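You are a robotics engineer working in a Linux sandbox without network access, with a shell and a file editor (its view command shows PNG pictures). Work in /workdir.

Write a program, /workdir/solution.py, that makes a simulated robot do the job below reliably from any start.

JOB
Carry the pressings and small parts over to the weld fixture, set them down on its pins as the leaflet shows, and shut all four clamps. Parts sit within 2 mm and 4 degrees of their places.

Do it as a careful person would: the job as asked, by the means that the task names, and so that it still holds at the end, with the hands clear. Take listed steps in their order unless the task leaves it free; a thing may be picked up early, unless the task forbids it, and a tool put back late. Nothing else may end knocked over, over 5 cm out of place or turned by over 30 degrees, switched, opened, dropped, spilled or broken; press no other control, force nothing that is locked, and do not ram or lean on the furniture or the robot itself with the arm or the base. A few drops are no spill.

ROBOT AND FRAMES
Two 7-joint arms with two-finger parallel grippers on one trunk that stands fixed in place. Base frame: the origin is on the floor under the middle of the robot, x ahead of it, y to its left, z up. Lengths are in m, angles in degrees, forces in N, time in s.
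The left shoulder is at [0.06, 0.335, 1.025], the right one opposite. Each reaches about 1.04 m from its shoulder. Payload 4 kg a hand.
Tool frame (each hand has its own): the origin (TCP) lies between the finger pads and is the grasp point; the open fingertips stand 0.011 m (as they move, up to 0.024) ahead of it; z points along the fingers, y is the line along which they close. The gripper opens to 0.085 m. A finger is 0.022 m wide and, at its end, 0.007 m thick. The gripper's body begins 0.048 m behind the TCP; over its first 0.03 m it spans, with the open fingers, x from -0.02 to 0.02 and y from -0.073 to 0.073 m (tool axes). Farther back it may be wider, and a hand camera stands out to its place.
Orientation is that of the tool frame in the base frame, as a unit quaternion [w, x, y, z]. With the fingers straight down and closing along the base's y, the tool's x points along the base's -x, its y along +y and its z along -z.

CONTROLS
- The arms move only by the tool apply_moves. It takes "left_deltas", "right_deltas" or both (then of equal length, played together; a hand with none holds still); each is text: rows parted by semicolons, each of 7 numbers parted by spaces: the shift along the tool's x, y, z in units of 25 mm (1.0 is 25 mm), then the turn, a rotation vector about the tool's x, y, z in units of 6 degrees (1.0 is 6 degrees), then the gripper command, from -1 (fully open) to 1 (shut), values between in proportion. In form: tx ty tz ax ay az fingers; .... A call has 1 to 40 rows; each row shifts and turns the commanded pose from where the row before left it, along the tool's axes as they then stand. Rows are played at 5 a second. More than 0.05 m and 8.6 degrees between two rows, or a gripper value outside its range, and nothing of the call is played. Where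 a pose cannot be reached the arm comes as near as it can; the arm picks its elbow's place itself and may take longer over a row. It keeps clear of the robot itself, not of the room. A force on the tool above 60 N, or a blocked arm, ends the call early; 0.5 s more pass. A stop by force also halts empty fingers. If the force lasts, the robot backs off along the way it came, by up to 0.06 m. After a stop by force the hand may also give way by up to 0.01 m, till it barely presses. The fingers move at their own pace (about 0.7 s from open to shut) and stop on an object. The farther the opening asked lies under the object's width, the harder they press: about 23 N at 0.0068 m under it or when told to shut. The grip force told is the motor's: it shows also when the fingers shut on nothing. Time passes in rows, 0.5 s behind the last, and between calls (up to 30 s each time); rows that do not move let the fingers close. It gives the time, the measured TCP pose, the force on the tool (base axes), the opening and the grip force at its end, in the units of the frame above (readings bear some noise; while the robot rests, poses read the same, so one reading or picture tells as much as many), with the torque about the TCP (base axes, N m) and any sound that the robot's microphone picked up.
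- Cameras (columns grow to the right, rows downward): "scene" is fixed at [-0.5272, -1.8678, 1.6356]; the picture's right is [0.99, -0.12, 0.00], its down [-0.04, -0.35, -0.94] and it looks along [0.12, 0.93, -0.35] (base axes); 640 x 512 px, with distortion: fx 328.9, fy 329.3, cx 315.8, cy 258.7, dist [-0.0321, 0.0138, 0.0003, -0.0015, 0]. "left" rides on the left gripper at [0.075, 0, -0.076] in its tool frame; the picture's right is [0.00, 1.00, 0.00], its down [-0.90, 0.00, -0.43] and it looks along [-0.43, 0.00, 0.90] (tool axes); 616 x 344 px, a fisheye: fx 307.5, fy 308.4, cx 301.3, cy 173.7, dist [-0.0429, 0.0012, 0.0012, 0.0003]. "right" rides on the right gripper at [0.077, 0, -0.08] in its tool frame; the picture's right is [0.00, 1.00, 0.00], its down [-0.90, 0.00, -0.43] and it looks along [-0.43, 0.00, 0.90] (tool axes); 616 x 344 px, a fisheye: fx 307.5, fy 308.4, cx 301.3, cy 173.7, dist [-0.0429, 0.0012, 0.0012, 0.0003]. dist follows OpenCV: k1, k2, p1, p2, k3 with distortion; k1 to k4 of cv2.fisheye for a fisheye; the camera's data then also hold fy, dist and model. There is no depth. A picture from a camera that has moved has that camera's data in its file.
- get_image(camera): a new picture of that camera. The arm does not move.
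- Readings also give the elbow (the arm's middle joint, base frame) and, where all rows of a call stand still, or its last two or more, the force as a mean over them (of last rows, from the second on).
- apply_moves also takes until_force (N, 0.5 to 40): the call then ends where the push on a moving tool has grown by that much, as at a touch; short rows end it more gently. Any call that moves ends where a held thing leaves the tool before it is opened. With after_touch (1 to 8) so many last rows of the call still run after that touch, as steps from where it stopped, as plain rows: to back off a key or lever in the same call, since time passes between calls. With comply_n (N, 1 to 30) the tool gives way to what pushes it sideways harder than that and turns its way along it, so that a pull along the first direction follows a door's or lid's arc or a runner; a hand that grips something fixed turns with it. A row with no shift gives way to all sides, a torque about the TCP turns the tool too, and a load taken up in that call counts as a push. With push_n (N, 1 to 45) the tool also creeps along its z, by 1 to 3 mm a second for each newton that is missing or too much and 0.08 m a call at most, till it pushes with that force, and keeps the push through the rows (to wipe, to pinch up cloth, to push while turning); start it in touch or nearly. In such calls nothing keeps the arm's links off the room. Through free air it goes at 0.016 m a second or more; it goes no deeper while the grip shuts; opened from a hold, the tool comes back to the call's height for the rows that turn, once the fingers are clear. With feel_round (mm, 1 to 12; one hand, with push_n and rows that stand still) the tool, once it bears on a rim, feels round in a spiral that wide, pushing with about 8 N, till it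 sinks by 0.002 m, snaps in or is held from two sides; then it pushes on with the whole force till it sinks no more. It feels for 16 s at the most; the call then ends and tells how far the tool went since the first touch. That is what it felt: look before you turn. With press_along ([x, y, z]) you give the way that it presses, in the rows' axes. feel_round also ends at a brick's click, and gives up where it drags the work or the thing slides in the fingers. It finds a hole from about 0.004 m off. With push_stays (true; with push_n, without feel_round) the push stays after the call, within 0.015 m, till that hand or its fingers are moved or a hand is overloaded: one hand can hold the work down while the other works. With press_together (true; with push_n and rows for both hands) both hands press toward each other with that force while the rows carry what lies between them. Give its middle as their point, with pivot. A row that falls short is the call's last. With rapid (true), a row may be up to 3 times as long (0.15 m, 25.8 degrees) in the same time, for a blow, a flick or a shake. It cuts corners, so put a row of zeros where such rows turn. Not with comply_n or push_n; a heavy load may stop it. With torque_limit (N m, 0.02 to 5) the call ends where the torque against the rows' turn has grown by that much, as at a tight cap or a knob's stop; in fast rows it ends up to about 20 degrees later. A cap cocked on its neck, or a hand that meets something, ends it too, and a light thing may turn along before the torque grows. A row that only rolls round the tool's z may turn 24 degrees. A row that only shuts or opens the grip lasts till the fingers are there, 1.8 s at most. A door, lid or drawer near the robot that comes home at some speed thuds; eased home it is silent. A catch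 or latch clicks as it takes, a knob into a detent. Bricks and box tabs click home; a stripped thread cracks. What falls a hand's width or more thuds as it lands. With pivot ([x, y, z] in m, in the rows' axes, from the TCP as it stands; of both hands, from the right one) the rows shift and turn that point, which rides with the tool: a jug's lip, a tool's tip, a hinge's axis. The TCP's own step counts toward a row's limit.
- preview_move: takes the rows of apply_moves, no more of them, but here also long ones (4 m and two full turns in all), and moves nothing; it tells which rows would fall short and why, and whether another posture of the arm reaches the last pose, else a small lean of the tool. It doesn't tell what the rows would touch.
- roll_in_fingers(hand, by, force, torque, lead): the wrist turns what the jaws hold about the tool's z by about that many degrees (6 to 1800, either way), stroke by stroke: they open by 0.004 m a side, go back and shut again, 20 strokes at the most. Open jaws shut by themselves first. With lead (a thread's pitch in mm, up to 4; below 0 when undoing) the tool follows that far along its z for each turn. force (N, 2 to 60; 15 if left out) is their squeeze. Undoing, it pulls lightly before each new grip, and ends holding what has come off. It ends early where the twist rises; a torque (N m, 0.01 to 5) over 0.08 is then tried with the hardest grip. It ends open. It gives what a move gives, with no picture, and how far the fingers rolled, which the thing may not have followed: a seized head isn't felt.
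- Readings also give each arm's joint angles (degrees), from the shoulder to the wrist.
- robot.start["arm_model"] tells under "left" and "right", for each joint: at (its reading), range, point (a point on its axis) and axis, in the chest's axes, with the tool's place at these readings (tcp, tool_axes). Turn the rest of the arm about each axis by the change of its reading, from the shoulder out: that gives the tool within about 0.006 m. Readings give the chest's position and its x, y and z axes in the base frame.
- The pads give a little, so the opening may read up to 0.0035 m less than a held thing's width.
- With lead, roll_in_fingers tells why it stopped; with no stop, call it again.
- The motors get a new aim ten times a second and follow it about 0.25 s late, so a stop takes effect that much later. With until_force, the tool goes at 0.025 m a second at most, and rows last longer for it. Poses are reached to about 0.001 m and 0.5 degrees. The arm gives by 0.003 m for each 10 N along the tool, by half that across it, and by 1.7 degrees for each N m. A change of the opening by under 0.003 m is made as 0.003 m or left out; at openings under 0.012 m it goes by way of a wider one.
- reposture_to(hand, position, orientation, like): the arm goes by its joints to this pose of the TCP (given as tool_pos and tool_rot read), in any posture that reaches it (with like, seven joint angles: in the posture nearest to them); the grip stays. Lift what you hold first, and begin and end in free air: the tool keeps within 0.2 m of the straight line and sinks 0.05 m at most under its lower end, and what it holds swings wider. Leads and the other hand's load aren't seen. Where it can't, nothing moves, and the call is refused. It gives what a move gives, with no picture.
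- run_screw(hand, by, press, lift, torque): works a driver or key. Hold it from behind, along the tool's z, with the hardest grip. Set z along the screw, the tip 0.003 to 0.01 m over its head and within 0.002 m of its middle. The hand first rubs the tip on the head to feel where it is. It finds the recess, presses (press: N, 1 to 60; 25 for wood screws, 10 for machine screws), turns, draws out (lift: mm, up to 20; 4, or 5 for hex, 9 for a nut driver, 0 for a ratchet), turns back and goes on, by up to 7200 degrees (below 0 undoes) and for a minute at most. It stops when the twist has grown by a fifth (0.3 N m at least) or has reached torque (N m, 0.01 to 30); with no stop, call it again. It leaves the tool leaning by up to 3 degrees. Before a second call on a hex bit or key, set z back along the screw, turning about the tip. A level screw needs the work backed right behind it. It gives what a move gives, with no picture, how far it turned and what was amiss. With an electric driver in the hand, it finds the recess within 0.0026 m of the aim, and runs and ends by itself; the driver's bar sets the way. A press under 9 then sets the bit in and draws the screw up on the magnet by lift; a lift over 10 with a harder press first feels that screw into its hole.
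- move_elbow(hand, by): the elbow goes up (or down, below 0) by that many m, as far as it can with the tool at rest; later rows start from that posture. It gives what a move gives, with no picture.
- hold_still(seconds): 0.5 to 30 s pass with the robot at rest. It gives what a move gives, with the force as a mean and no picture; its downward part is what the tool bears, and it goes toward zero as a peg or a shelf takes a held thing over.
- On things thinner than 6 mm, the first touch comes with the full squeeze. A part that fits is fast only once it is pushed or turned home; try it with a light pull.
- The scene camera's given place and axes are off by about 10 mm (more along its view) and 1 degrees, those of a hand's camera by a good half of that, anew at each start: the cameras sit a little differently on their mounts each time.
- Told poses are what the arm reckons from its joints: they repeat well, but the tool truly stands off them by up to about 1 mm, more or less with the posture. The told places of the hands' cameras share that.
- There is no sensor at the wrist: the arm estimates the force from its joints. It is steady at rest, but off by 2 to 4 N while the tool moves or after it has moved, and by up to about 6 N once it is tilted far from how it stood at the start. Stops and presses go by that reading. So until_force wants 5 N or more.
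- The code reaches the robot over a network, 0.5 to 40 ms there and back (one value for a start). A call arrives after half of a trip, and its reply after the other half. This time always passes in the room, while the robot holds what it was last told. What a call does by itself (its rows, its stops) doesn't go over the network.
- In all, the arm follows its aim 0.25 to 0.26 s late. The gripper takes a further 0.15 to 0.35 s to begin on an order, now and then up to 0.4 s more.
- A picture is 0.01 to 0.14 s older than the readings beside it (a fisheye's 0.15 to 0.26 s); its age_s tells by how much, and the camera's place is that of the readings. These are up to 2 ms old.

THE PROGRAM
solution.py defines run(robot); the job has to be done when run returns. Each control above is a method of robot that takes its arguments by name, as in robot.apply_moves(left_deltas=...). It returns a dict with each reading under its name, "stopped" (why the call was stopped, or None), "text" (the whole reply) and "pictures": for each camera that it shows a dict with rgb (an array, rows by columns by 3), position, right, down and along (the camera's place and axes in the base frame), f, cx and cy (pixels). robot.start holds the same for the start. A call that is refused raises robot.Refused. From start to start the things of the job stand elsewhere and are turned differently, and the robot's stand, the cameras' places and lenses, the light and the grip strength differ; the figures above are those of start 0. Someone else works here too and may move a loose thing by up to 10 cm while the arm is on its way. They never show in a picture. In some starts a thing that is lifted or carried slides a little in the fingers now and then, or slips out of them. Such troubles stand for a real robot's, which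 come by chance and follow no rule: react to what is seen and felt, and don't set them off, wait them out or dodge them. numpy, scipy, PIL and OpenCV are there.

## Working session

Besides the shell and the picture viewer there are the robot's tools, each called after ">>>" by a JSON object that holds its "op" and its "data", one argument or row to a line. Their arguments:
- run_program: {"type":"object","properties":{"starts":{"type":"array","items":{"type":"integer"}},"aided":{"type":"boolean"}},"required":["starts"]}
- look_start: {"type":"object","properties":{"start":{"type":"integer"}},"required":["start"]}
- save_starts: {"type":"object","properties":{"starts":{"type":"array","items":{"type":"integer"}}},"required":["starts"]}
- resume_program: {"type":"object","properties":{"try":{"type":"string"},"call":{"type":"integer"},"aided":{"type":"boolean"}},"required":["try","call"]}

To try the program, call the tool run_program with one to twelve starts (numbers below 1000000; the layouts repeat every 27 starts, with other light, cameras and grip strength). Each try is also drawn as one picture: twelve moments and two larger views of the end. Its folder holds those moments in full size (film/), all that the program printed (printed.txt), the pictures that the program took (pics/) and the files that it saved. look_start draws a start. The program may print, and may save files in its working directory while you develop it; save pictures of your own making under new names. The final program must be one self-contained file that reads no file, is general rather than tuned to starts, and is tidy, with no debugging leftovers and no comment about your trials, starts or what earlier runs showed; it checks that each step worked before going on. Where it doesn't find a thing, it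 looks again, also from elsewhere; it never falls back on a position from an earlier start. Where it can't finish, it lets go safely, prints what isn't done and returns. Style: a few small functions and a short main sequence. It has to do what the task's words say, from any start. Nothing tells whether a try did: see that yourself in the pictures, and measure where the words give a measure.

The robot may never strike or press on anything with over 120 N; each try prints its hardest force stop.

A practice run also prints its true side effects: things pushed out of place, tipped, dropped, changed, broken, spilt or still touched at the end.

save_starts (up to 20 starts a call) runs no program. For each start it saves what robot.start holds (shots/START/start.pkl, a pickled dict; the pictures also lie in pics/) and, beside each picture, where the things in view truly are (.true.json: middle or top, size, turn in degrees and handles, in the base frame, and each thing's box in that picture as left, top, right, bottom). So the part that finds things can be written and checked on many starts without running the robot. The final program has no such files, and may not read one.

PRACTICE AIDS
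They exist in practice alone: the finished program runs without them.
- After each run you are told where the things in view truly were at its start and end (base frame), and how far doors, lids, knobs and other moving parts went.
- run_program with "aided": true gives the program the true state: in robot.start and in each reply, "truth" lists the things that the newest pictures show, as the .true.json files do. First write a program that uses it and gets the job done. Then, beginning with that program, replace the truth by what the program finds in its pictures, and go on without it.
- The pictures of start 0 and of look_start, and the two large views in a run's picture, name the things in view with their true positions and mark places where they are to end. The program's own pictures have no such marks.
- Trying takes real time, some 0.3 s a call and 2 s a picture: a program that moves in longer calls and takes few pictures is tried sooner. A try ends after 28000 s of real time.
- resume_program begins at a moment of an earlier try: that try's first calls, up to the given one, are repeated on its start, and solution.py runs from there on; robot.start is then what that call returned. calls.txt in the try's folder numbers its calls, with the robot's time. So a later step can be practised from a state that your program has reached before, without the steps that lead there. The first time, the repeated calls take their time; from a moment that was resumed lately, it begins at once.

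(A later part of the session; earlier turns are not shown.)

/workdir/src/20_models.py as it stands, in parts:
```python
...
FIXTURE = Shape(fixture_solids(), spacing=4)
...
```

>>> {"op": "run_program", "data": {
  "starts": [2,7]
}}

```text
start 2: the program ran to its end; ended at 619 s after 431 calls; force stops 0; side effects: none; picture: runs/011_start2/film.png
truly, at the start (base frame, m): black floor pressing middle [0.715, 0.37, 0.777], turned 0.0 degrees; silver reinforcement channel middle [0.541, -0.354, 0.748], turned -91.0 degrees; black cross member middle [0.715, -0.405, 0.779], turned 0.0 degrees; gold crush tube middle [0.6, 0.28, 0.753], turned -147.0 degrees; silver seat bracket middle [0.813, 0.482, 0.751], turned -105.0 degrees; coppered weld nut middle [0.524, 0.366, 0.747], turned 34.0 degrees; gold crush tube middle [0.547, 0.231, 0.753], turned 155.0 degrees; silver seat bracket middle [0.618, -0.273, 0.751], turned 170.0 degrees; coppered weld nut middle [0.54, -0.212, 0.747], turned 115.0 degrees; right front clamp lever middle [0.6, -0.128, 0.805], turned to 95.0 degrees (shut 0.0, open 95.0); left front clamp lever middle [0.6, 0.088, 0.805], turned to 95.0 degrees (shut 0.0, open 95.0); right end clamp lever middle [0.715, -0.223, 0.835], turned to 95.0 degrees (shut 0.0, open 95.0); left end clamp lever middle [0.715, 0.183, 0.835], turned to 95.0 degrees (shut 0.0, open 95.0)
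truly, at the end (base frame, m): black floor pressing middle [0.721, -0.021, 0.795], turned -90.0 degrees; silver reinforcement channel middle [0.715, -0.021, 0.792], turned -90.0 degrees; black cross member middle [0.715, -0.02, 0.799], turned 90.0 degrees; silver seat bracket middle [0.715, 0.05, 0.806], turned -90.0 degrees; coppered weld nut middle [0.715, 0.049, 0.823], turned 31.0 degrees; silver seat bracket middle [0.715, -0.09, 0.806], turned -90.0 degrees; coppered weld nut middle [0.715, -0.09, 0.823], turned 91.0 degrees
truly, parts that move: right front clamp lever turns from 0 (shut) to 95 (open) degrees: 95 at the start, -0 to 95 on the way, 0 at the end; left front clamp lever turns from 0 (shut) to 95 (open) degrees: 95 at the start, -0 to 95 on the way, -0 at the end; right end clamp lever turns from 0 (shut) to 95 (open) degrees: 95 at the start, -0 to 95 on the way, 0.1 at the end; left end clamp lever turns from 0 (shut) to 95 (open) degrees: 95 at the start, 0.1 to 95 on the way, 0.1 at the end
   in hand at seat (0.9666154504920468, 1.2471991306107384, 1.8884023147843345)
   seated (0.9476705288887725, -0.6937567390457389, 2.2317534608529908) 0.7699841819950705
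   in hand at seat (2.030293076650733, 57.045935520936496, 1.1385250737927028)
   seated (0.9966311542165543, -1.5610860211153295, 3.090651062537342) 0.8402147967313993
   in hand at seat (3.690430250466826, 4.915211786286704, 5.046280824662969)
   seated (0.9298605397381265, -2.845103631004008, 1.717120571202454) 0.7428646841514588
   in hand at seat (0.20009596857495987, -1.6422784379793711, 0.5290892762706961)
   seated (1.0718907343789157, 8.659718220164336, 1.1884687342635505) 0.7480235374012739
   in hand at seat (1.6461684450287704, 0.010685654864801108, 2.984652444585054)
   seated (1.343677819080417, 0.7645977059161169, 1.5655640574890795) 0.33691745611919927
   in hand at seat (3.3111064941933024, 10.974504526318356, 5.287059591648186)
   seated (1.4815128224613239, 2.1897434147026615, 3.2022006155248692) 0.9499237049664889
   in hand at seat (0.6267180548048522, -0.9144801259481028, 0.6421350630910336)
   seated (2.0539334630100305, -3.422672037926418, 5.635056721221597) 0.7649934450150169
   in hand at seat (0.44379954252303816, 0.344344938475615, 0.09745595174770244)
   seated (1.0297819407059994, 2.2557492622321433, 2.345520136853918) 0.811873001549351
   in hand at seat (0.9447263775716661, 4.242113334191572, 1.645480871621965)
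   seated (0.8665549487632298, 3.6599309194095895, 0.7515433906052128) 0.857440598544487
   lever before 85.14156118944922
   lever after -1.1623374219045062
   lever before 85.3372948949184
   lever after -1.0828916106627497
   lever before 83.62825788949577
   lever after -1.5402047461091894
   lever before 76.60696271271291
   lever after -0.7817497678102073

start 7: the program ran to its end; ended at 681 s after 478 calls; force stops 0; side effects: none; picture: runs/011_start7/film.png
truly, at the start (base frame, m): black floor pressing middle [0.682, 0.335, 0.777], turned 5.0 degrees; silver reinforcement channel middle [0.65, -0.556, 0.748], turned -179.0 degrees; black cross member middle [0.715, -0.455, 0.779], turned 0.0 degrees; gold crush tube middle [0.632, 0.213, 0.753], turned 124.0 degrees; silver seat bracket middle [0.72, 0.258, 0.751], turned -95.0 degrees; coppered weld nut middle [0.573, -0.055, 0.747], turned 166.0 degrees; gold crush tube middle [0.541, 0.017, 0.753], turned 173.0 degrees; silver seat bracket middle [0.857, -0.23, 0.751], turned -33.0 degrees; coppered weld nut middle [0.594, 0.0, 0.747], turned -123.0 degrees; right front clamp lever middle [0.6, -0.178, 0.805], turned to 95.0 degrees (shut 0.0, open 95.0); left front clamp lever middle [0.6, 0.038, 0.805], turned to 95.0 degrees (shut 0.0, open 95.0); left end clamp lever middle [0.715, 0.133, 0.835], turned to 95.0 degrees (shut 0.0, open 95.0); right end clamp lever middle [0.715, -0.273, 0.835], turned to 95.0 degrees (shut 0.0, open 95.0)
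truly, at the end (base frame, m): black floor pressing middle [0.721, -0.07, 0.795], turned -90.0 degrees; silver reinforcement channel middle [0.715, -0.07, 0.792], turned -90.0 degrees; black cross member middle [0.715, -0.07, 0.799], turned 90.0 degrees; silver seat bracket middle [0.715, 0.0, 0.806], turned -90.0 degrees; coppered weld nut middle [0.715, -0.14, 0.823], turned 154.0 degrees; silver seat bracket middle [0.715, -0.14, 0.806], turned -90.0 degrees; coppered weld nut middle [0.715, 0.0, 0.823], turned -92.0 degrees
truly, parts that move: right front clamp lever turns from 0 (shut) to 95 (open) degrees: 95 at the start, -0 to 95 on the way, -0 at the end; left front clamp lever turns from 0 (shut) to 95 (open) degrees: 95 at the start, -0 to 95 on the way, -0 at the end; left end clamp lever turns from 0 (shut) to 95 (open) degrees: 95 at the start, -0 to 95 on the way, -0 at the end; right end clamp lever turns from 0 (shut) to 95 (open) degrees: 95 at the start, -0 to 95 on the way, 0 at the end
   in hand at seat (0.643591804674969, 3.3226917936655127, 4.72119761555827)
   seated (1.0833703682102913, -1.76324785589793, 0.31426944632742787) 0.9200385380238565
   in hand at seat (4.862781071564449, 1.1434833056250682, 2.891771446966426)
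   seated (1.4425300856802878, -2.2589430140276363, 1.5103257389668432) 0.8504122800096368
   in hand at seat (3.645282838327021, -6.301959300283443, 11.953556602363584)
   seated (0.6334667674479451, 0.2842570563428808, 1.3175818165083257) 0.6991818272577167
   in hand at seat (4.647228071235533, 2.5201728352678856, 9.357262481070396)
   seated (0.42039667472070774, 1.0634555739896996, 0.9540432756474673) 0.8302351261663301
   in hand at seat (2.381132246014021, 0.3278607683308792, 3.2775923729768977)
   seated (0.8196660976209698, 2.4898155025679216, 1.8585680355210827) 0.4344977320109177
   in hand at seat (0.984578353805874, 15.39927605005687, 6.385204051803192)
   seated (1.2340719843985326, 2.2140958515195734, 3.3014633953866475) 0.8645795729643424
   in hand at seat (0.4706666652805067, 15.122568051098597, 4.88941261468863)
   seated (0.6249883203149514, 2.7237728399018124, 2.759631092153199) 0.8139166602074545
   in hand at seat (0.6025404704944083, 0.9903103033382195, 2.1965660505115205)
   seated (1.2386212871522981, 5.094834952029146, 1.3403949284321537) 0.8281598148790457
   in hand at seat (0.3888988201537573, 0.26721207101525124, 0.7630064343000664)
   seated (1.2996338389942965, 3.0427269086771958, 0.7013629903737285) 0.8534840345068613
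   lever before 84.77740475419566
   lever after -0.9388158538735067
   lever before 84.74217233054267
   lever after -1.0612487978805598
   lever before 83.50665786736695
   lever after -0.7927125156815831
   lever before 95.0
   lever after -1.4154114651525993
```

View /workdir/runs/011_start2/film.png

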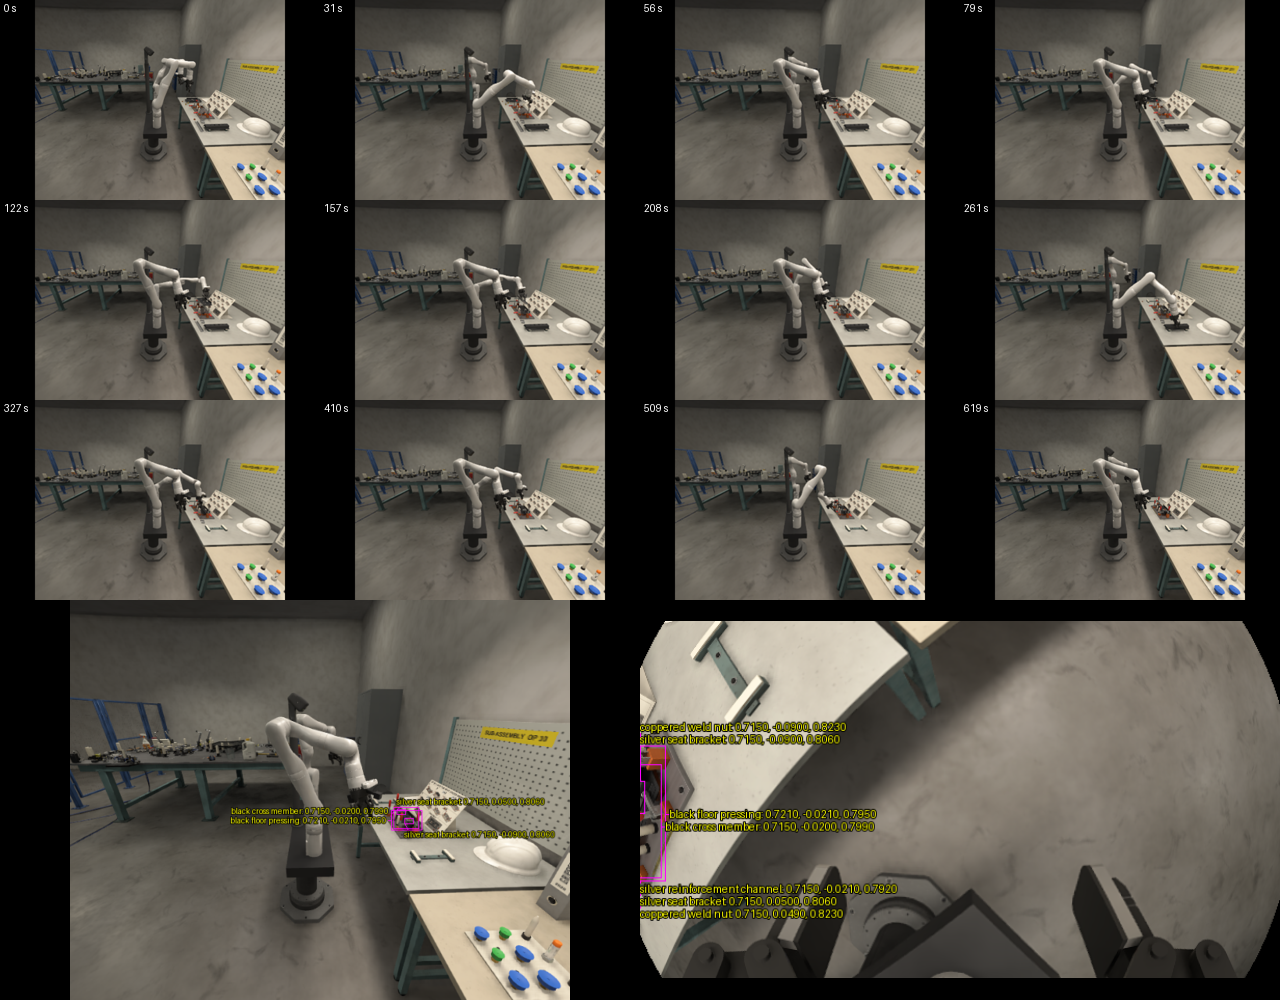

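```bash
cd /workdir && wc runs/011_start2/trace.txt && grep -n -v "fit FIXTURE" runs/011_start2/trace.txt | sed -n '50,130p' | cut -c1-230
```

```text
  508 11223 59535 runs/011_start2/trace.txt
54:[102.0  196]     fit FLOOR refit<pick_up q 0.62 moved [-0.5  0.2 -1.2 -0.5  0.1 -0.1] [ -1.  383.2  22. ] yaw 90.0 tilt 0.5 
55:[105.0  199]   move pick_up<assemble 4   err [-0.3 -0.2  0.1  0.1  0.3 -0.3] F [1.6 1.1 1.8] w 24.1 q [ -5  43  11 109  42 -21 -36] 
56:[105.0  202] look #18 left pick_up<assemble
57:[105.0  202]     fit FLOOR refit<pick_up q 0.49 moved [-0.1 -0.2  0.1  0.3  0.7 -0. ] [ -0.7 383.1  22.1] yaw 90.0 tilt 0.3 
58:[108.6  206]   move pick_up<assemble 10 {'until_force': 10}  err [-0.5  0.3  0.3 -0.   0.1  0.2] F [0.4 0.3 1. ] w 23.5 q [ -4  49  13 108  38 -26 -33] 
59:[110.0  209]   move grip<pick_up 1   err [-0.1  0.5  0.1 -0.1 -0.   0.1] F [-1.  -0.7  0.7] w 1.7 q [ -4  49  13 108  38 -26 -33] 
60:[112.7  215]   move pick_up<assemble 10 {'until_force': 20}  err [ 1.4 -1.6 -0.1  0.4 -0.2 -0. ] F [ 0.5  0.1 -5.3] w 2.0 q [ -8  43   8 107  44 -18 -36] 
61:[114.0  218]   move pick_up<assemble 4   err [-1.7 -1.3  0.6 -0.  -0.1 -0.1] F [-0.5  1.8 -6.3] w 2.0 q [-31  35 -26 103  63   5 -46] 
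62:[114.0  224] look #19 left pick_up<assemble
63:[114.0  224]     fit FLOOR see_in_hand<pick_up q 0.62 moved [ 3.7  1.   3.2  0.  -0.3  0.3] [ -2.8 388.4 171.8] yaw 90.2 tilt 0.4 
64:[119.9  236]   move sweep<set_down 21   err [-0.2 -0.9 -0.6  0.2  0.2  0. ] F [ 2.1  2.4 -4.5] w 2.0 q [  0  79 -86  24  43  76  69] 
65:[120.7  238]   move set_down<assemble 1   err [ 0.9  0.7  0.4 -0.1 -0.   0. ] F [ 1.2  0.5 -4.1] w 2.0 q [  1  79 -86  24  43  77  69] 
66:[120.7  243] look #20 left set_down<assemble
67:[120.7  243]     fit FLOOR see_in_hand<set_down q 0.91 moved [-3.4 -1.2 -2.1 -0.2  0.   0. ] [ -3.9  -1.9 168. ] yaw -0.1 tilt 4.9 
69:[123.4  247]   move set_down<assemble 3   err [-1.1  0.1  0.4 -0.1 -0.   0.2] F [ 1.9  1.1 -4.3] w 2.0 q [  1  84 -88  22  46  76  72] 
70:[123.4  251] look #21 left set_down<assemble
71:[123.4  251]     fit FLOOR see_in_hand<set_down q 0.79 moved [ 0.1 -0.3  0.   0.1  0.  -0. ] [ -0.2   0.9 107.5] yaw -0.2 tilt 3.1 
73:[125.6  253]   move set_down<assemble 1   err [-0.7 -0.2  0.1 -0.  -0.  -0.2] F [ 0.1  0.5 -4. ] w 2.0 q [  2  84 -88  22  46  76  72] 
74:[128.9  261]   move set_down<assemble 14 {'until_force': 10}  err [ 1.4 -0.6  0.2 -0.2 -0.1 -0.1] F [ 4.9 -1.3 -2.1] w 2.0 q [  2  90 -86  21  45  73  75] 
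75:[128.9  266] look #22 left set_down<assemble
76:[128.9  266]     fit FLOOR see_in_hand<set_down q 0.84 moved [ 0.2  0.4  0.3  0.  -0.1 -0. ] [ 0.6 -0.3 43.1] yaw -0.1 tilt 1.8 
77:>>>    in hand at seat (0.9666154504920468, 1.2471991306107384, 1.8884023147843345)
78:[131.6  269]   move grip<set_down 1   err [ 0.3 -0.3 -0.5  0.3 -0.   0.1] F [ 2.1 -0.1 -0.7] w 24.1 q [  2  89 -86  22  45  72  74] 
79:[132.8  270]   move set_down<assemble 3   err [-1.8  1.7 -0.2 -0.1 -0.  -0.1] F [ 1.6  0.2 -0.4] w 24.1 q [  1  84 -85  23  43  75  72] 
80:[132.8  273] look #23 left set_down<assemble
81:[132.8  273]     fit FLOOR refit<set_down q 0.77 moved [-0.1 -0.8 -0.7  0.  -2.2  0.1] [-0.1 -0.4 41.1] yaw 0.2 tilt 2.1 
82:>>>    seated (0.9476705288887725, -0.6937567390457389, 2.2317534608529908) 0.7699841819950705
83:[135.1  275]   move set_down<assemble 3   err [ 0.2  0.2 -0.3 -0.3 -0.1 -0.2] F [1.7 0.3 0.6] w 24.1 q [  2  79 -84  21  42  78  70] 
84:[135.1  275] PLAN channel [-172.8 -335.8    0. ] yaw -1.0 tilt 0.0 cost 5.3 left w 31 tilt 36 twist -45 -76 to [ 0.  0. 44.] yaw 180.0 tilt 0.0 out [0. 0. 0.] [0. 0. 0.]
85:[139.1  281]   move sweep<pick_up 14   err [-1.4  0.7 -0.1  0.1  0.1  0.3] F [1.7 0.  1. ] w 85.3 q [ 34  74 -73  29  49  65  33] 
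86:[139.8  282]   move pick_up<assemble 1   err [-0.1 -0.4  1.   0.1  0.1  0.3] F [2.2 0.  1.1] w 85.3 q [ 35  74 -73  28  49  65  33] 
87:[139.8  285] look #24 left pick_up<assemble
88:[139.8  285]     fit CHANNEL refit<pick_up q 0.69 moved [-1.1 -1.5  0.   0.   0.  -0.1] [-171.7 -334.3    0. ] yaw 178.9 tilt 0.0 
89:[142.5  288]   move pick_up<assemble 5   err [-0.3  0.6  0.5  0.  -0.  -0.2] F [ 0.8  1.5 -0.7] w 46.4 q [ 31  82 -71  38  52  53  31] 
90:[142.5  291] look #25 left pick_up<assemble
91:[142.5  291]     fit CHANNEL refit<pick_up q 0.62 moved [-0.3  0.8  0.   0.   0.  -0.2] [-171.4 -335.1    0. ] yaw 178.7 tilt 0.0 
92:[146.2  295]   move pick_up<assemble 10 {'until_force': 10}  err [-0.1  0.4  0.  -0.1 -0.1  0. ] F [1.7 0.5 1.3] w 46.4 q [ 31  86 -70  37  52  50  34] 
93:[147.9  298]   move grip<pick_up 1   err [ 0.   0.  -0.2 -0.1 -0.  -0.1] F [ 1.2 -0.3  1.9] w 30.7 q [ 31  86 -70  37  52  50  34] 
94:[150.4  303]   move pick_up<assemble 10 {'until_force': 20}  err [-0.1 -0.4  0.5 -0.1 -0.1  0. ] F [ 1.  -0.8 -1.3] w 30.7 q [ 31  83 -72  36  52  54  32] 
95:[152.1  306]   move pick_up<assemble 5   err [-0.   0.3 -0.3 -0.  -0.   0.1] F [ 0.1 -0.5 -2.1] w 30.7 q [ 35  74 -75  27  50  66  33] 
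96:[152.1  310] look #26 left pick_up<assemble
97:[152.1  310]     fit CHANNEL see_in_hand<pick_up q 0.60 moved [ 1.1 -2.4  6.8 -1.2 -9.6  0.4] [-172.7 -331.8  176.8] yaw 179.1 tilt 9.6 
98:[156.5  316]   move sweep<set_down 13   err [-0.2  1.2  0.2  0.3  0.  -0.1] F [ 2.1 -0.7 -1.2] w 30.7 q [ -9  73 -82  56  50  61  52] 
99:[157.3  318]   move set_down<assemble 1   err [-0.6  0.7  1.1 -0.3  0.1 -0.1] F [ 1.8 -0.1 -0.5] w 30.7 q [ -8  74 -82  55  50  62  53] 
100:[157.3  322] look #27 left set_down<assemble
101:[157.3  322]     fit CHANNEL see_in_hand<set_down q 0.52 moved [ 0.3 -0.2  2.5  0.3 -1.  -0.4] [ -0.9   0.2 171.4] yaw 179.5 tilt 1.4 
103:[159.7  324]   move set_down<assemble 3   err [ 0.3 -0.6 -0.9  0.2 -0.   0.2] F [ 1.2  0.3 -0.6] w 30.7 q [-10  77 -78  60  52  54  52] 
104:[159.7  328] look #28 left set_down<assemble
105:[159.7  328]     fit CHANNEL see_in_hand<set_down q 0.53 moved [ 0.3 -0.4 -0.7 -0.6 -0.1  0.1] [  1.1   0.2 107.5] yaw -179.8 tilt 0.7 
107:[161.7  330]   move set_down<assemble 1   err [ 0.3 -0.1 -0.5  0.1 -0.4 -0.1] F [0.2 0.9 0.2] w 30.7 q [-10  78 -80  60  54  54  52] 
108:[163.1  334]   move set_down<assemble 13 {'until_force': 10} FAIL stopped in row 4 (left hand): the force on the tool changed by as much as was asked; the commanded pose now lies on the row's line, as far along as the tool got
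109:[163.1  338] look #29 left set_down<assemble
110:[163.1  338]     fit CHANNEL see_in_hand<set_down q 0.55 moved [-0.  -0.1  0.2 -1.  -0.   0.3] [ -0.4   1.  100.9] yaw 180.0 tilt 1.2 
111:>>>    in hand at seat (2.030293076650733, 57.045935520936496, 1.1385250737927028)
112:[165.8  340]   move grip<set_down 1   err [ 0.   0.   0.  -0.  -0.2  0. ] F [0.8 1.1 0.3] w 46.1 q [-10  78 -79  60  53  54  53] 
113:[166.9  343]   move set_down<assemble 3   err [-0.2 -1.4  1.7  0.2  0.1  0. ] F [ 1.5  0.3 -1.2] w 46.1 q [-10  73 -81  60  50  57  51] 
114:[166.9  346] look #30 left set_down<assemble
115:[166.9  346]     fit CHANNEL refit<set_down q 0.84 moved [ 0.8  0.5 -1.6  0.8 -3.   0. ] [ 0.2 -1.  42.3] yaw 180.0 tilt 3.1 
116:>>>    seated (0.9966311542165543, -1.5610860211153295, 3.090651062537342) 0.8402147967313993
117:[169.2  347]   move set_down<assemble 2   err [ 0.  -0.1 -0.6  0.4  0.2  0.1] F [ 1.6  0.7 -0.3] w 46.1 q [ -2  74 -81  39  44  75  56] 
118:[169.2  348] PLAN crush tube [-115.3  300.3    0. ] yaw 0.2 tilt 0.0 cost 1.3 left w 17.3 tilt 20 twist 7 27 to [-0.  70.  45.5] yaw 0.0 tilt 0.0 out [0. 0. 0.] [0. 0. 0.]
119:[173.2  355]   move sweep<pick_up 16   err [-0.1 -0.9 -1.1 -0.1 -0.4 -0.3] F [ 0.9 -0.9  0.6] w 85.3 q [-29  34 -55  98  45  49 -43] 
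120:[174.0  356]   move pick_up<assemble 1   err [0.9 0.6 0.4 0.3 0.  0.3] F [1.3 0.9 0.7] w 84.7 q [-29  34 -55  98  46  49 -44] 
121:[174.0  360] look #31 left pick_up<assemble
122:[174.0  360]     fit TUBE refit<pick_up q 0.92 moved [-0.2  0.   0.   0.   0.   0. ] [-115.5  300.3    0. ] yaw 0.2 tilt 0.0 
123:[176.7  363]   move pick_up<assemble 5   err [-1.   1.2  0.4 -0.3 -0.2  0.1] F [ 0.  -1.1  1.8] w 30.7 q [-20  43 -40 107  63  32 -60] 
124:[176.7  366] look #32 left pick_up<assemble
125:[176.7  366]     fit TUBE refit<pick_up q 0.82 moved [ 0.2  0.3  0.   0.   0.  -0. ] [-115.3  300.6    0. ] yaw 0.2 tilt 0.0 
126:[180.3  369]   move pick_up<assemble 10 {'until_force': 10}  err [ 0.5 -0.2  0.5 -0.3 -0.2  0.1] F [-0.9  0.   1.9] w 30.7 q [-16  46 -33 108  71  26 -68] 
127:[181.5  371]   move grip<pick_up 1   err [ 0.6  0.1 -0.4  0.4  0.5  0.2] F [0.9 0.8 1.8] w 17.1 q [-15  46 -32 108  72  25 -70] 
128:[184.0  376]   move pick_up<assemble 10 {'until_force': 20}  err [ 0.1 -0.6 -0.2 -0.2 -0.2 -0.4] F [ 0.8  0.7 -0.2] w 17.1 q [-20  43 -40 107  63  32 -60] 
129:[185.7  380]   move pick_up<assemble 5   err [-0.9  0.6 -0.3  0.2  0.  -0.2] F [ 1.1  0.5 -0.6] w 17.1 q [-29  34 -54  98  46  49 -44] 
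130:[185.7  385] look #33 left pick_up<assemble
131:[185.7  385]     fit TUBE see_in_hand<pick_up q 0.70 moved [-1.   1.7  2.2 -0.   0.4 -0. ] [-117.4  301.7  171.6] yaw 0.4 tilt 0.5 
132:[189.2  390]   move sweep<set_down 9   err [-0.3  0.2 -0.1  0.2 -0.   0.1] F [0.5 1.2 0. ] w 17.1 q [ 10  53 -45  56  51  68 -51] 
133:[189.9  392]   move set_down<assemble 1   err [ 0.1  0.4 -0.3  0.1 -0.   0.1] F [-0.4  1.5  0. ] w 17.1 q [ 10  53 -45  56  51  68 -50] 
134:[189.9  396] look #34 left set_down<assemble
135:[189.9  396]     fit TUBE see_in_hand<set_down q 0.64 moved [-0.3  0.1 -0.6  0.   0.8 -0. ] [ -0.3  69.9 169.7] yaw -0.0 tilt 0.8 
137:[192.4  399]   move set_down<assemble 3   err [ 0.4  0.   0.  -0.3 -0.  -0. ] F [-0.5  0.2  0.4] w 17.1 q [  9  56 -43  63  54  60 -56] 
138:[192.4  403] look #35 left set_down<assemble
139:[192.4  403]     fit TUBE see_in_hand<set_down q 0.71 moved [-0.2  0.2  0.6  0.   0.2 -0. ] [ -0.7  69.7 108.1] yaw -0.0 tilt 0.7 
```

```bash
cd /workdir && cat > dev/brief.sh <<'EOF'
#!/bin/bash
# brief.sh run : the trace without routine lines
grep -v "fit FIXTURE" runs/$1/trace.txt | grep -v "^\[.*\] look #" | sed -E 's/ q \[[^]]*\]//; s/ \| .*err/ err/; s/stopped in row ([0-9]+) .*force on the tool changed[^|]*err/TOUCH row \1 err/; s/\{.until_force.: ([0-9]+)\}/uf\1/; s/^\[ *([0-9.]+) +[0-9]+\]/\1/; s/  +/ /g; s/\[ /[/g; s/ \]/]/g'
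EOF
chmod +x dev/brief.sh; dev/brief.sh 011_start2 | grep -E "PLAN|see_in_hand|uf10|>>>|FAIL|SOUND" | sed -n '14,90p' | cut -c1-200
```

```text
159.7 fit CHANNEL see_in_hand<set_down q 0.53 moved [0.3 -0.4 -0.7 -0.6 -0.1 0.1] [1.1 0.2 107.5] yaw -179.8 tilt 0.7 
163.1 move set_down<assemble 13 uf10 FAIL TOUCH row 4 err [33.2 -9.3 -45.4 -0.5 -0.4 -0.] F [-3.3 2.7 0.7] w 30.7 
163.1 fit CHANNEL see_in_hand<set_down q 0.55 moved [-0. -0.1 0.2 -1. -0. 0.3] [-0.4 1. 100.9] yaw 180.0 tilt 1.2 
>>> in hand at seat (2.030293076650733, 57.045935520936496, 1.1385250737927028)
>>> seated (0.9966311542165543, -1.5610860211153295, 3.090651062537342) 0.8402147967313993
169.2 PLAN crush tube [-115.3 300.3 0.] yaw 0.2 tilt 0.0 cost 1.3 left w 17.3 tilt 20 twist 7 27 to [-0. 70. 45.5] yaw 0.0 tilt 0.0 out [0. 0. 0.] [0. 0. 0.]
180.3 move pick_up<assemble 10 uf10 err [0.5 -0.2 0.5 -0.3 -0.2 0.1] F [-0.9 0. 1.9] w 30.7 
185.7 fit TUBE see_in_hand<pick_up q 0.70 moved [-1. 1.7 2.2 -0. 0.4 -0.] [-117.4 301.7 171.6] yaw 0.4 tilt 0.5 
189.9 fit TUBE see_in_hand<set_down q 0.64 moved [-0.3 0.1 -0.6 0. 0.8 -0.] [-0.3 69.9 169.7] yaw -0.0 tilt 0.8 
192.4 fit TUBE see_in_hand<set_down q 0.71 moved [-0.2 0.2 0.6 0. 0.2 -0.] [-0.7 69.7 108.1] yaw -0.0 tilt 0.7 
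197.5 move set_down<assemble 13 uf10 err [1.2 -0.3 -2.3 0. 0.4 0.1] F [0.1 -0.2 3.3] w 17.1 
197.5 fit TUBE see_in_hand<set_down q 0.63 moved [3.2 -0.2 2.2 -0. -4.7 0.] [3. 70.4 50.4] yaw -0.0 tilt 4.8 
>>> in hand at seat (3.690430250466826, 4.915211786286704, 5.046280824662969)
>>> seated (0.9298605397381265, -2.845103631004008, 1.717120571202454) 0.7428646841514588
203.8 PLAN crush tube [-169. 250.9 0.] yaw 1.4 tilt 0.0 cost 2.0 left w 17.3 tilt 28 twist -3 22 to [0. -70. 45.5] yaw -15.0 tilt 0.0 out [0. 0. 0.] [0. 0. 0.]
213.8 move pick_up<assemble 10 uf10 err [-0.4 -0.1 -0.2 0. -0.3 0.2] F [1.3 -0.1 -0.1] w 31.6 
219.6 fit TUBE see_in_hand<pick_up q 0.79 moved [0.5 1.9 1.4 0. -0.9 0.] [-168.2 252.4 171.3] yaw -13.7 tilt 1.0 
224.8 fit TUBE see_in_hand<set_down q 0.65 moved [-0.1 0.2 -1.1 -0. 1.6 0.] [0.1 -69.9 169.7] yaw -15.3 tilt 1.9 
227.2 fit TUBE see_in_hand<set_down q 0.81 moved [0.3 -0.5 -1.2 -0. -1.3 0.] [0.7 -70.6 106.4] yaw -14.8 tilt 1.4 
229.3 fit TUBE see_in_hand<set_down q 0.76 moved [-0.2 0.4 -0.5 -0. 0.1 0.] [-0.7 -70.1 106.7] yaw -15.3 tilt 0.2 
234.5 move set_down<assemble 13 uf10 err [0.6 -0.5 -0.6 -0.3 -0.1 -0.3] F [0.4 0.2 -1.] w 17.7 
234.5 fit TUBE see_in_hand<set_down q 0.82 moved [-0.3 -0.3 -2.4 0. 0.3 -0.] [-0.3 -70.2 43.] yaw -14.8 tilt 0.6 
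>>> in hand at seat (0.20009596857495987, -1.6422784379793711, 0.5290892762706961)
>>> seated (1.0718907343789157, 8.659718220164336, 1.1884687342635505) 0.7480235374012739
240.3 PLAN cross member [0.1 -386.1 22.1] yaw 90.3 tilt 0.6 cost 4.4 right w 44 tilt 20 twist 7 72 to [0. -0. 44.] yaw 0.0 tilt 0.0 out [0. 0. 0.] [0. 0. 0.]
259.2 move pick_up<assemble 10 uf10 err [-0.5 -0.1 0.4 0.1 0.1 0.] F [0.7 -0.4 0.9] w 60.3 
265.0 fit CROSS see_in_hand<pick_up q 0.47 moved [-0.9 0.3 -0.3 0.1 1.8 0.] [0.7 -382.4 170.5] yaw -89.2 tilt 0.5 
265.0 fit CROSS see_in_hand<pick_up q 0.47 moved [-0.8 0.3 3.7 0.1 1.8 0.] [0.7 -382.4 170.5] yaw -89.2 tilt 0.5 
265.0 fit CROSS see_in_hand<pick_up q 0.47 moved [-0.7 0.3 7.7 0.2 1.8 0.] [0.7 -382.4 170.5] yaw -89.2 tilt 0.5 
270.8 fit CROSS see_in_hand<set_down q 0.62 moved [-0.3 0.3 -0.3 0.1 -0.1 0.1] [-0.1 0.4 169.9] yaw -0.0 tilt 0.6 
273.3 fit CROSS see_in_hand<set_down q 0.72 moved [0.1 0.1 0.9 -0.5 -0.1 0.1] [0.5 -2.9 109.1] yaw 1.1 tilt 0.5 
276.1 fit CROSS see_in_hand<set_down q 0.72 moved [0.1 -0.2 0.1 -0.1 -0.1 -0.] [-0.2 -2.6 106.9] yaw 0.5 tilt 0.1 
281.2 move set_down<assemble 13 uf10 err [0.6 0.1 0.1 0.1 -0.1 -0.1] F [-1.7 0.6 -3.2] w 43.5 
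281.2 fit CROSS see_in_hand<set_down q 0.41 moved [-1.2 0.3 0.4 0.4 2. -0.3] [-1.4 -2.1 44.1] yaw 0.4 tilt 2.0 
281.2 fit CROSS see_in_hand<set_down q 0.46 moved [1.3 0. 4. 0.2 -3. -0.1] [1.2 -2.3 43.7] yaw 0.5 tilt 3.0 
281.2 fit CROSS see_in_hand<set_down q 0.43 moved [2.3 0.1 8. 0.4 -4.8 -0.1] [2.1 -2.3 43.7] yaw 0.6 tilt 4.9 
>>> in hand at seat (1.6461684450287704, 0.010685654864801108, 2.984652444585054)
>>> seated (1.343677819080417, 0.7645977059161169, 1.5655640574890795) 0.33691745611919927
287.7 PLAN seat bracket [96.4 502.2 0.] yaw 165.4 tilt 0.0 cost 10.0 left w 40 tilt 20 twist -30 27 to [-0. 70. 63.] yaw 0.0 tilt 0.0 out [0. 0. 0.] [0. 0. 0.]
308.6 move pick_up<assemble 10 uf10 err [-0.2 0. 0.7 0.1 -0.2 -0.1] F [-0.8 -0.3 1.5] w 55.1 
314.7 fit BRACKET see_in_hand<pick_up q 0.41 moved [1.2 1.5 2.6 0. -2.7 -0.] [97.3 503.9 172.5] yaw -14.2 tilt 2.6 
314.7 fit BRACKET see_in_hand<pick_up q 0.41 moved [1.2 1.5 6.5 0. -2.7 0.] [97.2 503.9 172.4] yaw -14.2 tilt 2.5 
314.7 fit BRACKET see_in_hand<pick_up q 0.41 moved [1.1 1.5 10.4 -0. -2.6 0.] [97.2 503.9 172.3] yaw -14.2 tilt 2.4 
320.2 fit BRACKET see_in_hand<set_down q 0.47 moved [-0.1 0.4 -0.7 -0. -0.3 0.] [-0. 69.8 179.1] yaw 0.2 tilt 0.2 
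320.2 fit BRACKET see_in_hand<set_down q 0.52 moved [-0.2 0.4 3.2 -0. -0.2 0.] [-0.1 69.8 179.] yaw 0.2 tilt 0.1 
322.6 fit BRACKET see_in_hand<set_down q 0.42 moved [0.5 0. 0.9 -0. -0.6 0.] [-0.4 69.6 117.5] yaw 0.2 tilt 0.6 
322.6 fit BRACKET see_in_hand<set_down q 0.42 moved [0.5 0. 4.8 -0. -0.6 0.] [-0.4 69.6 117.5] yaw 0.2 tilt 0.6 
322.6 fit BRACKET see_in_hand<set_down q 0.44 moved [0.5 0. 8.8 -0. -0.6 0.] [-0.4 69.6 117.4] yaw 0.2 tilt 0.6 
327.4 move set_down<assemble 11 uf10 err [-0.1 0.2 0.6 -0.1 0.1 0.3] F [-1. 0.9 -0.5] w 40.0 
327.4 fit BRACKET see_in_hand<set_down q 0.33 moved [2.9 0.3 1.8 -0. -5.2 0.] [2.5 70.8 64.9] yaw -0.4 tilt 5.1 
327.4 fit BRACKET see_in_hand<set_down q 0.36 moved [2.8 0.3 5.8 -0. -5.2 0.] [2.5 70.7 64.8] yaw -0.4 tilt 5.1 
327.4 fit BRACKET see_in_hand<set_down q 0.36 moved [2.8 0.3 9.8 -0. -5.2 0.] [2.5 70.8 64.8] yaw -0.4 tilt 5.1 
>>> in hand at seat (3.3111064941933024, 10.974504526318356, 5.287059591648186)
>>> seated (1.4815128224613239, 2.1897434147026615, 3.2022006155248692) 0.9499237049664889
333.2 PLAN seat bracket [-96.6 -254.5 0.] yaw 79.2 tilt 0.0 cost 6.0 right w 48 tilt 10 twist -19 74 to [0. -70. 54.] yaw 0.0 tilt 0.0 out [0. 0. 0.] [0. 0. 0.]
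353.5 move pick_up<assemble 10 uf10 err [0.4 0.3 0.1 -0.2 0.1 -0.1] F [0.4 -0.3 1.7] w 64.1 
359.4 fit BRACKET see_in_hand<pick_up q 0.53 moved [-1. -0.6 0.1 -0.5 0. 0.] [-96.6 -254.2 170.2] yaw -99.3 tilt 0.8 
365.4 fit BRACKET see_in_hand<set_down q 0.60 moved [-0.1 3.6 4.7 4.6 -0. 0.] [0.6 -66.1 174.7] yaw -0.0 tilt 4.4 
367.8 fit BRACKET see_in_hand<set_down q 0.35 moved [1.7 0.9 0.6 1. -0. 0.] [1.1 -71.7 108.4] yaw 0.4 tilt 1.2 
367.8 fit BRACKET see_in_hand<set_down q 0.61 moved [0.8 -2.6 1.2 -2.5 0. -0.] [0.2 -75.2 105.] yaw 0.4 tilt 2.3 
369.8 fit BRACKET see_in_hand<set_down q 0.51 moved [-0.9 -2.8 -3.1 -2.7 0. -0.] [-0.9 -76.5 105.3] yaw 0.5 tilt 2.8 
374.6 move set_down<assemble 11 uf10 err [-1. -0.3 1.3 -0.1 -0.2 0.2] F [-0.5 0.5 0.2] w 49.6 
374.6 fit BRACKET see_in_hand<set_down q 0.46 moved [0. 2.2 2.8 3.5 -0. 0.] [-0.5 -71.8 55.8] yaw 0.1 tilt 3.2 
374.6 fit BRACKET see_in_hand<set_down q 0.51 moved [0.2 0.1 4.5 0.8 -0. 0.] [-0.3 -73.9 53.5] yaw 0.1 tilt 0.6 
>>> in hand at seat (0.6267180548048522, -0.9144801259481028, 0.6421350630910336)
>>> seated (2.0539334630100305, -3.422672037926418, 5.635056721221597) 0.7649934450150169
380.4 PLAN weld nut [-191.8 385.8 0.] yaw 10.1 tilt 0.0 cost 1.8 left w 18.5 tilt 20 twist 8 27 to [-0. 70. 76.] yaw 0.0 tilt 0.0 out [0. 0. 0.] [0. 0. 0.]
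400.2 move pick_up<assemble 10 uf10 err [0.6 -0.6 0.8 0.3 -0.2 -0.2] F [-0.4 1. 0.5] w 33.1 
405.4 fit NUT see_in_hand<pick_up q 0.66 moved [-0.2 1.9 -0.1 -0. -2.1 0.] [-191.7 387.9 169.2] yaw 3.1 tilt 2.1 
410.5 fit NUT see_in_hand<set_down q 0.71 moved [0.1 -0.1 0.2 0. 0.3 -0.] [0.7 70.4 170.1] yaw -0.1 tilt 0.2 
412.9 fit NUT see_in_hand<set_down q 0.61 moved [-0.2 0. -0.3 -0. -0.7 0.] [-1.4 70.1 107.4] yaw -0.1 tilt 0.1 
416.9 move set_down<assemble 7 uf10 err [0.3 -0. -0.4 0.2 0.2 -0.4] F [-0.4 0. 1.9] w 22.0 
416.9 fit NUT see_in_hand<set_down q 0.69 moved [0.2 0.4 -0.2 0. 0.2 -0.] [-0.4 70.1 76.4] yaw 0.5 tilt 0.1 
>>> in hand at seat (0.44379954252303816, 0.344344938475615, 0.09745595174770244)
>>> seated (1.0297819407059994, 2.2557492622321433, 2.345520136853918) 0.811873001549351
422.4 PLAN weld nut [-175.4 -193.9 0.] yaw 24.8 tilt 0.0 cost 1.7 left w 18.5 tilt 20 twist 16 -31 to [0. -70. 76.] yaw -60.0 tilt 0.0 out [0. 0. 0.] [0. 0. 0.]
432.4 move pick_up<assemble 10 uf10 err [0. -0.7 0.1 -0.1 -0.1 0.3] F [0.3 0.9 1.4] w 33.6 
```

```bash
cd /workdir && dev/brief.sh 011_start2 | grep -E "shut|LEVER|lever" | cut -c1-160 | sed -n '1,26p;52,78p'
```

```text
458.1 move sweep<shut 16 err [0.6 0.5 -0.5 -0. -0.1 -0.1] F [-1.3 -0.2 0.1] w 85.3 
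458.1 fit LEVER see_lever<shut q 0.55 moved [-0. 0. -0.1 0. -7.6 -0.] [-80.1 107.7 60.3] yaw -0.5 tilt 85.1 
>>> lever before 85.14156118944922
461.3 move shut<run 3 err [-0.7 0.1 0.6 0.1 0.1 -0.1] F [-0.4 0.8 1.3] w 36.0 
464.6 move shut<run 14 uf10 err [-0.3 -0.4 0.1 -0. 0.1 -0.1] F [0.2 0.6 1.1] w 36.0 
465.9 move grip<shut 1 err [-0. 2.2 0.4 -0.2 -0. 0.] F [0.5 -2.9 1.1] w 17.7 
467.1 move shut<run 3 uf30 err [-0.8 1.8 0.4 -0.2 -0.4 0.3] F [-0.8 -3. -3.9] w 17.7 
468.2 move shut<run 3 uf30 err [0.7 1.8 -0.2 -0.3 0.1 -0.] F [-0.8 -4.8 -4.2] w 17.7 
469.5 move shut<run 3 uf30 err [0.7 2. -0.1 0. 0.1 0.] F [2.1 -8.9 -3.8] w 17.7 
470.6 move shut<run 3 uf30 err [-0.5 1.8 0.3 -0.1 -0.2 0.1] F [1.4 -11.4 -4.8] w 17.7 
471.8 move shut<run 3 uf30 err [-0.3 1.7 0.3 -0.1 -0.1 0.2] F [3.7 -13. -6.6] w 17.7 
472.9 move shut<run 3 uf30 err [-0.9 1.7 0.5 -0.3 0.1 0.2] F [4.7 -15.4 -8.8] w 17.7 
474.0 move shut<run 3 uf30 err [-1.3 1.6 0.2 -0.2 0. -0.1] F [4.1 -18.2 -6.9] w 17.7 
475.2 move shut<run 3 uf30 err [-1.5 1.6 -0.1 -0.1 -0.1 -0.] F [4.6 -21.1 -9.] w 17.7 
476.3 move shut<run 3 uf30 err [-1.9 1.5 -0.2 -0.3 -0.2 0.1] F [0.3 -21.7 -9.8] w 17.7 
477.5 move shut<run 3 uf30 err [-1.4 1.3 -0.5 -0.3 -0.1 -0.4] F [-1.8 -23.5 -7.3] w 17.7 
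478.6 move shut<run 3 uf30 err [1.7 1.3 -0.3 -0.2 0.2 0.3] F [2.5 -25.2 -6.2] w 17.7 
479.5 move shut<run 2 uf30 err [-3. 1.4 -0.8 0.1 -0.3 0.1] F [-3.6 -26.6 -6.7] w 17.7 
481.1 move grip<shut 1 err [0.4 -1. -0. 0. 0. 0.] F [1.1 -1.3 -0.4] w 36.0 
482.4 move shut<run 4 FAIL None err [5.8 -20.9 -2.9 1.7 0.6 -1.6] F [0. -1.4 -2.4] w 36.0 
483.8 move grip<shut 1 err [-0. 1.3 -0. 0. -0.1 0.1] F [0.6 0.4 -1.3] w 85.3 
483.8 fit LEVER see_lever<shut q 0.85 moved [-0. 0.1 -0.1 0. -1.3 0.] [-79.8 108.4 59.8] yaw 0.2 tilt 1.1 
>>> lever after -1.1623374219045062
498.5 move sweep<shut 28 err [0.2 -0.7 -0.6 0. 0.1 0.1] F [-0.8 -0.8 -0.1] w 85.3 
498.5 fit LEVER see_lever<shut q 0.52 moved [0. 0.2 -0.2 0. -10.3 -0.] [-78.4 -109.5 60.3] yaw 2.7 tilt 85.3 
>>> lever before 85.3372948949184
547.8 move grip<shut 1 err [0.1 -0.5 0.1 0.2 0. 0.] F [5.6 0.5 0.2] w 17.7 
548.9 move shut<run 3 uf30 err [-1.1 -0.2 0.6 -0. -0.3 0.] F [5.3 -0.9 -3.4] w 17.7 
550.1 move shut<run 3 uf30 err [-0.6 -0.1 0.3 0.3 0.1 -0.1] F [5.5 2.1 -4.] w 17.7 
551.2 move shut<run 3 uf30 err [0.4 -0.3 -0.5 -0.3 -0. -0.1] F [5.4 0.5 -4.2] w 17.7 
552.3 move shut<run 3 uf30 err [0. -0.3 -0.4 -0.2 0. -0.] F [4.2 0.4 -4.4] w 17.7 
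553.5 move shut<run 3 uf30 err [-1.2 -0.2 -0.3 0.1 0.2 0.1] F [8.1 1.6 -4.5] w 17.7 
554.6 move shut<run 3 uf30 err [0.4 -0.3 -0.9 0.2 -0.3 -0.1] F [5.4 2.5 -1.4] w 17.7 
555.8 move shut<run 3 uf30 err [-1.2 -0.3 -0.3 -0.1 0.1 0.1] F [4.4 1.8 -2.1] w 17.7 
556.9 move shut<run 3 uf30 err [0.3 -0.1 -0.7 0.3 0. 0.1] F [7.6 3.1 -1.] w 17.7 
558.1 move shut<run 3 uf30 err [0.4 -0.2 -1. 0.1 0.1 0.] F [6.4 3.5 -0.8] w 17.7 
559.2 move shut<run 3 uf30 err [-1.3 -0.1 -0.8 0.2 -0. 0.] F [5.6 3. -0.5] w 17.7 
560.4 move shut<run 3 uf30 err [5.7 -0.1 -0.7 0. 0.2 0.2] F [6.6 -3.5 -0.1] w 17.7 
561.3 move shut<run 2 uf30 err [-2.9 -0.2 -1.1 -0. 0.3 -0.1] F [4.9 0.3 0.7] w 17.7 
563.1 move grip<shut 1 err [0. 0. 0. 0. 0. 0.] F [-0.3 0.7 -2.7] w 36.0 
564.2 move shut<run 3 err [1.7 2.7 4.2 -0.9 -0.3 0.4] F [0. 0. -1.8] w 36.0 
565.5 move grip<shut 1 err [0.1 -0.1 -0.3 0.1 0.1 0.] F [-0.2 0.8 -1.] w 84.7 
565.5 fit LEVER see_lever<shut q 0.81 moved [0.2 0.1 -0.1 -0. -3.5 -0.] [0.6 167.6 88.1] yaw -89.8 tilt 1.6 
>>> lever after -1.5402047461091894
582.0 move sweep<shut 29 err [0.5 0.3 -0.4 -0.1 -0. -0.] F [-2.3 0. -0.5] w 85.3 
582.0 fit LEVER see_lever<shut q 0.38 moved [-0. -0.4 -0.1 -0. -9.1 0.] [0.4 -170.3 88.4] yaw 91.0 tilt 76.6 
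>>> lever before 76.60696271271291
585.1 move shut<run 3 err [-0.4 -0.2 -0.8 0.1 0. 0.] F [-0.3 1.3 0.] w 36.5 
587.5 move shut<run 9 uf10 err [0.5 -0.2 0.3 0. 0.1 -0.] F [-1.3 1.9 1.] w 36.5 
588.6 move grip<shut 1 err [0.1 0.2 -0.1 0. 0. 0.] F [-1. 2. 1.2] w 17.7 
589.8 move shut<run 3 uf30 err [-0.7 0.1 0.8 -0. -0.3 0.1] F [0.5 0.3 -5.2] w 17.7 
590.9 move shut<run 3 uf30 err [1.2 0.2 -0.2 -0.1 -0.2 0.] F [-1.3 1.6 -4.7] w 17.7 
591.9 move shut<run 2 uf30 err [0.5 0.1 0. -0.1 0.3 -0.1] F [-0.7 2.3 -5.3] w 17.7 
```

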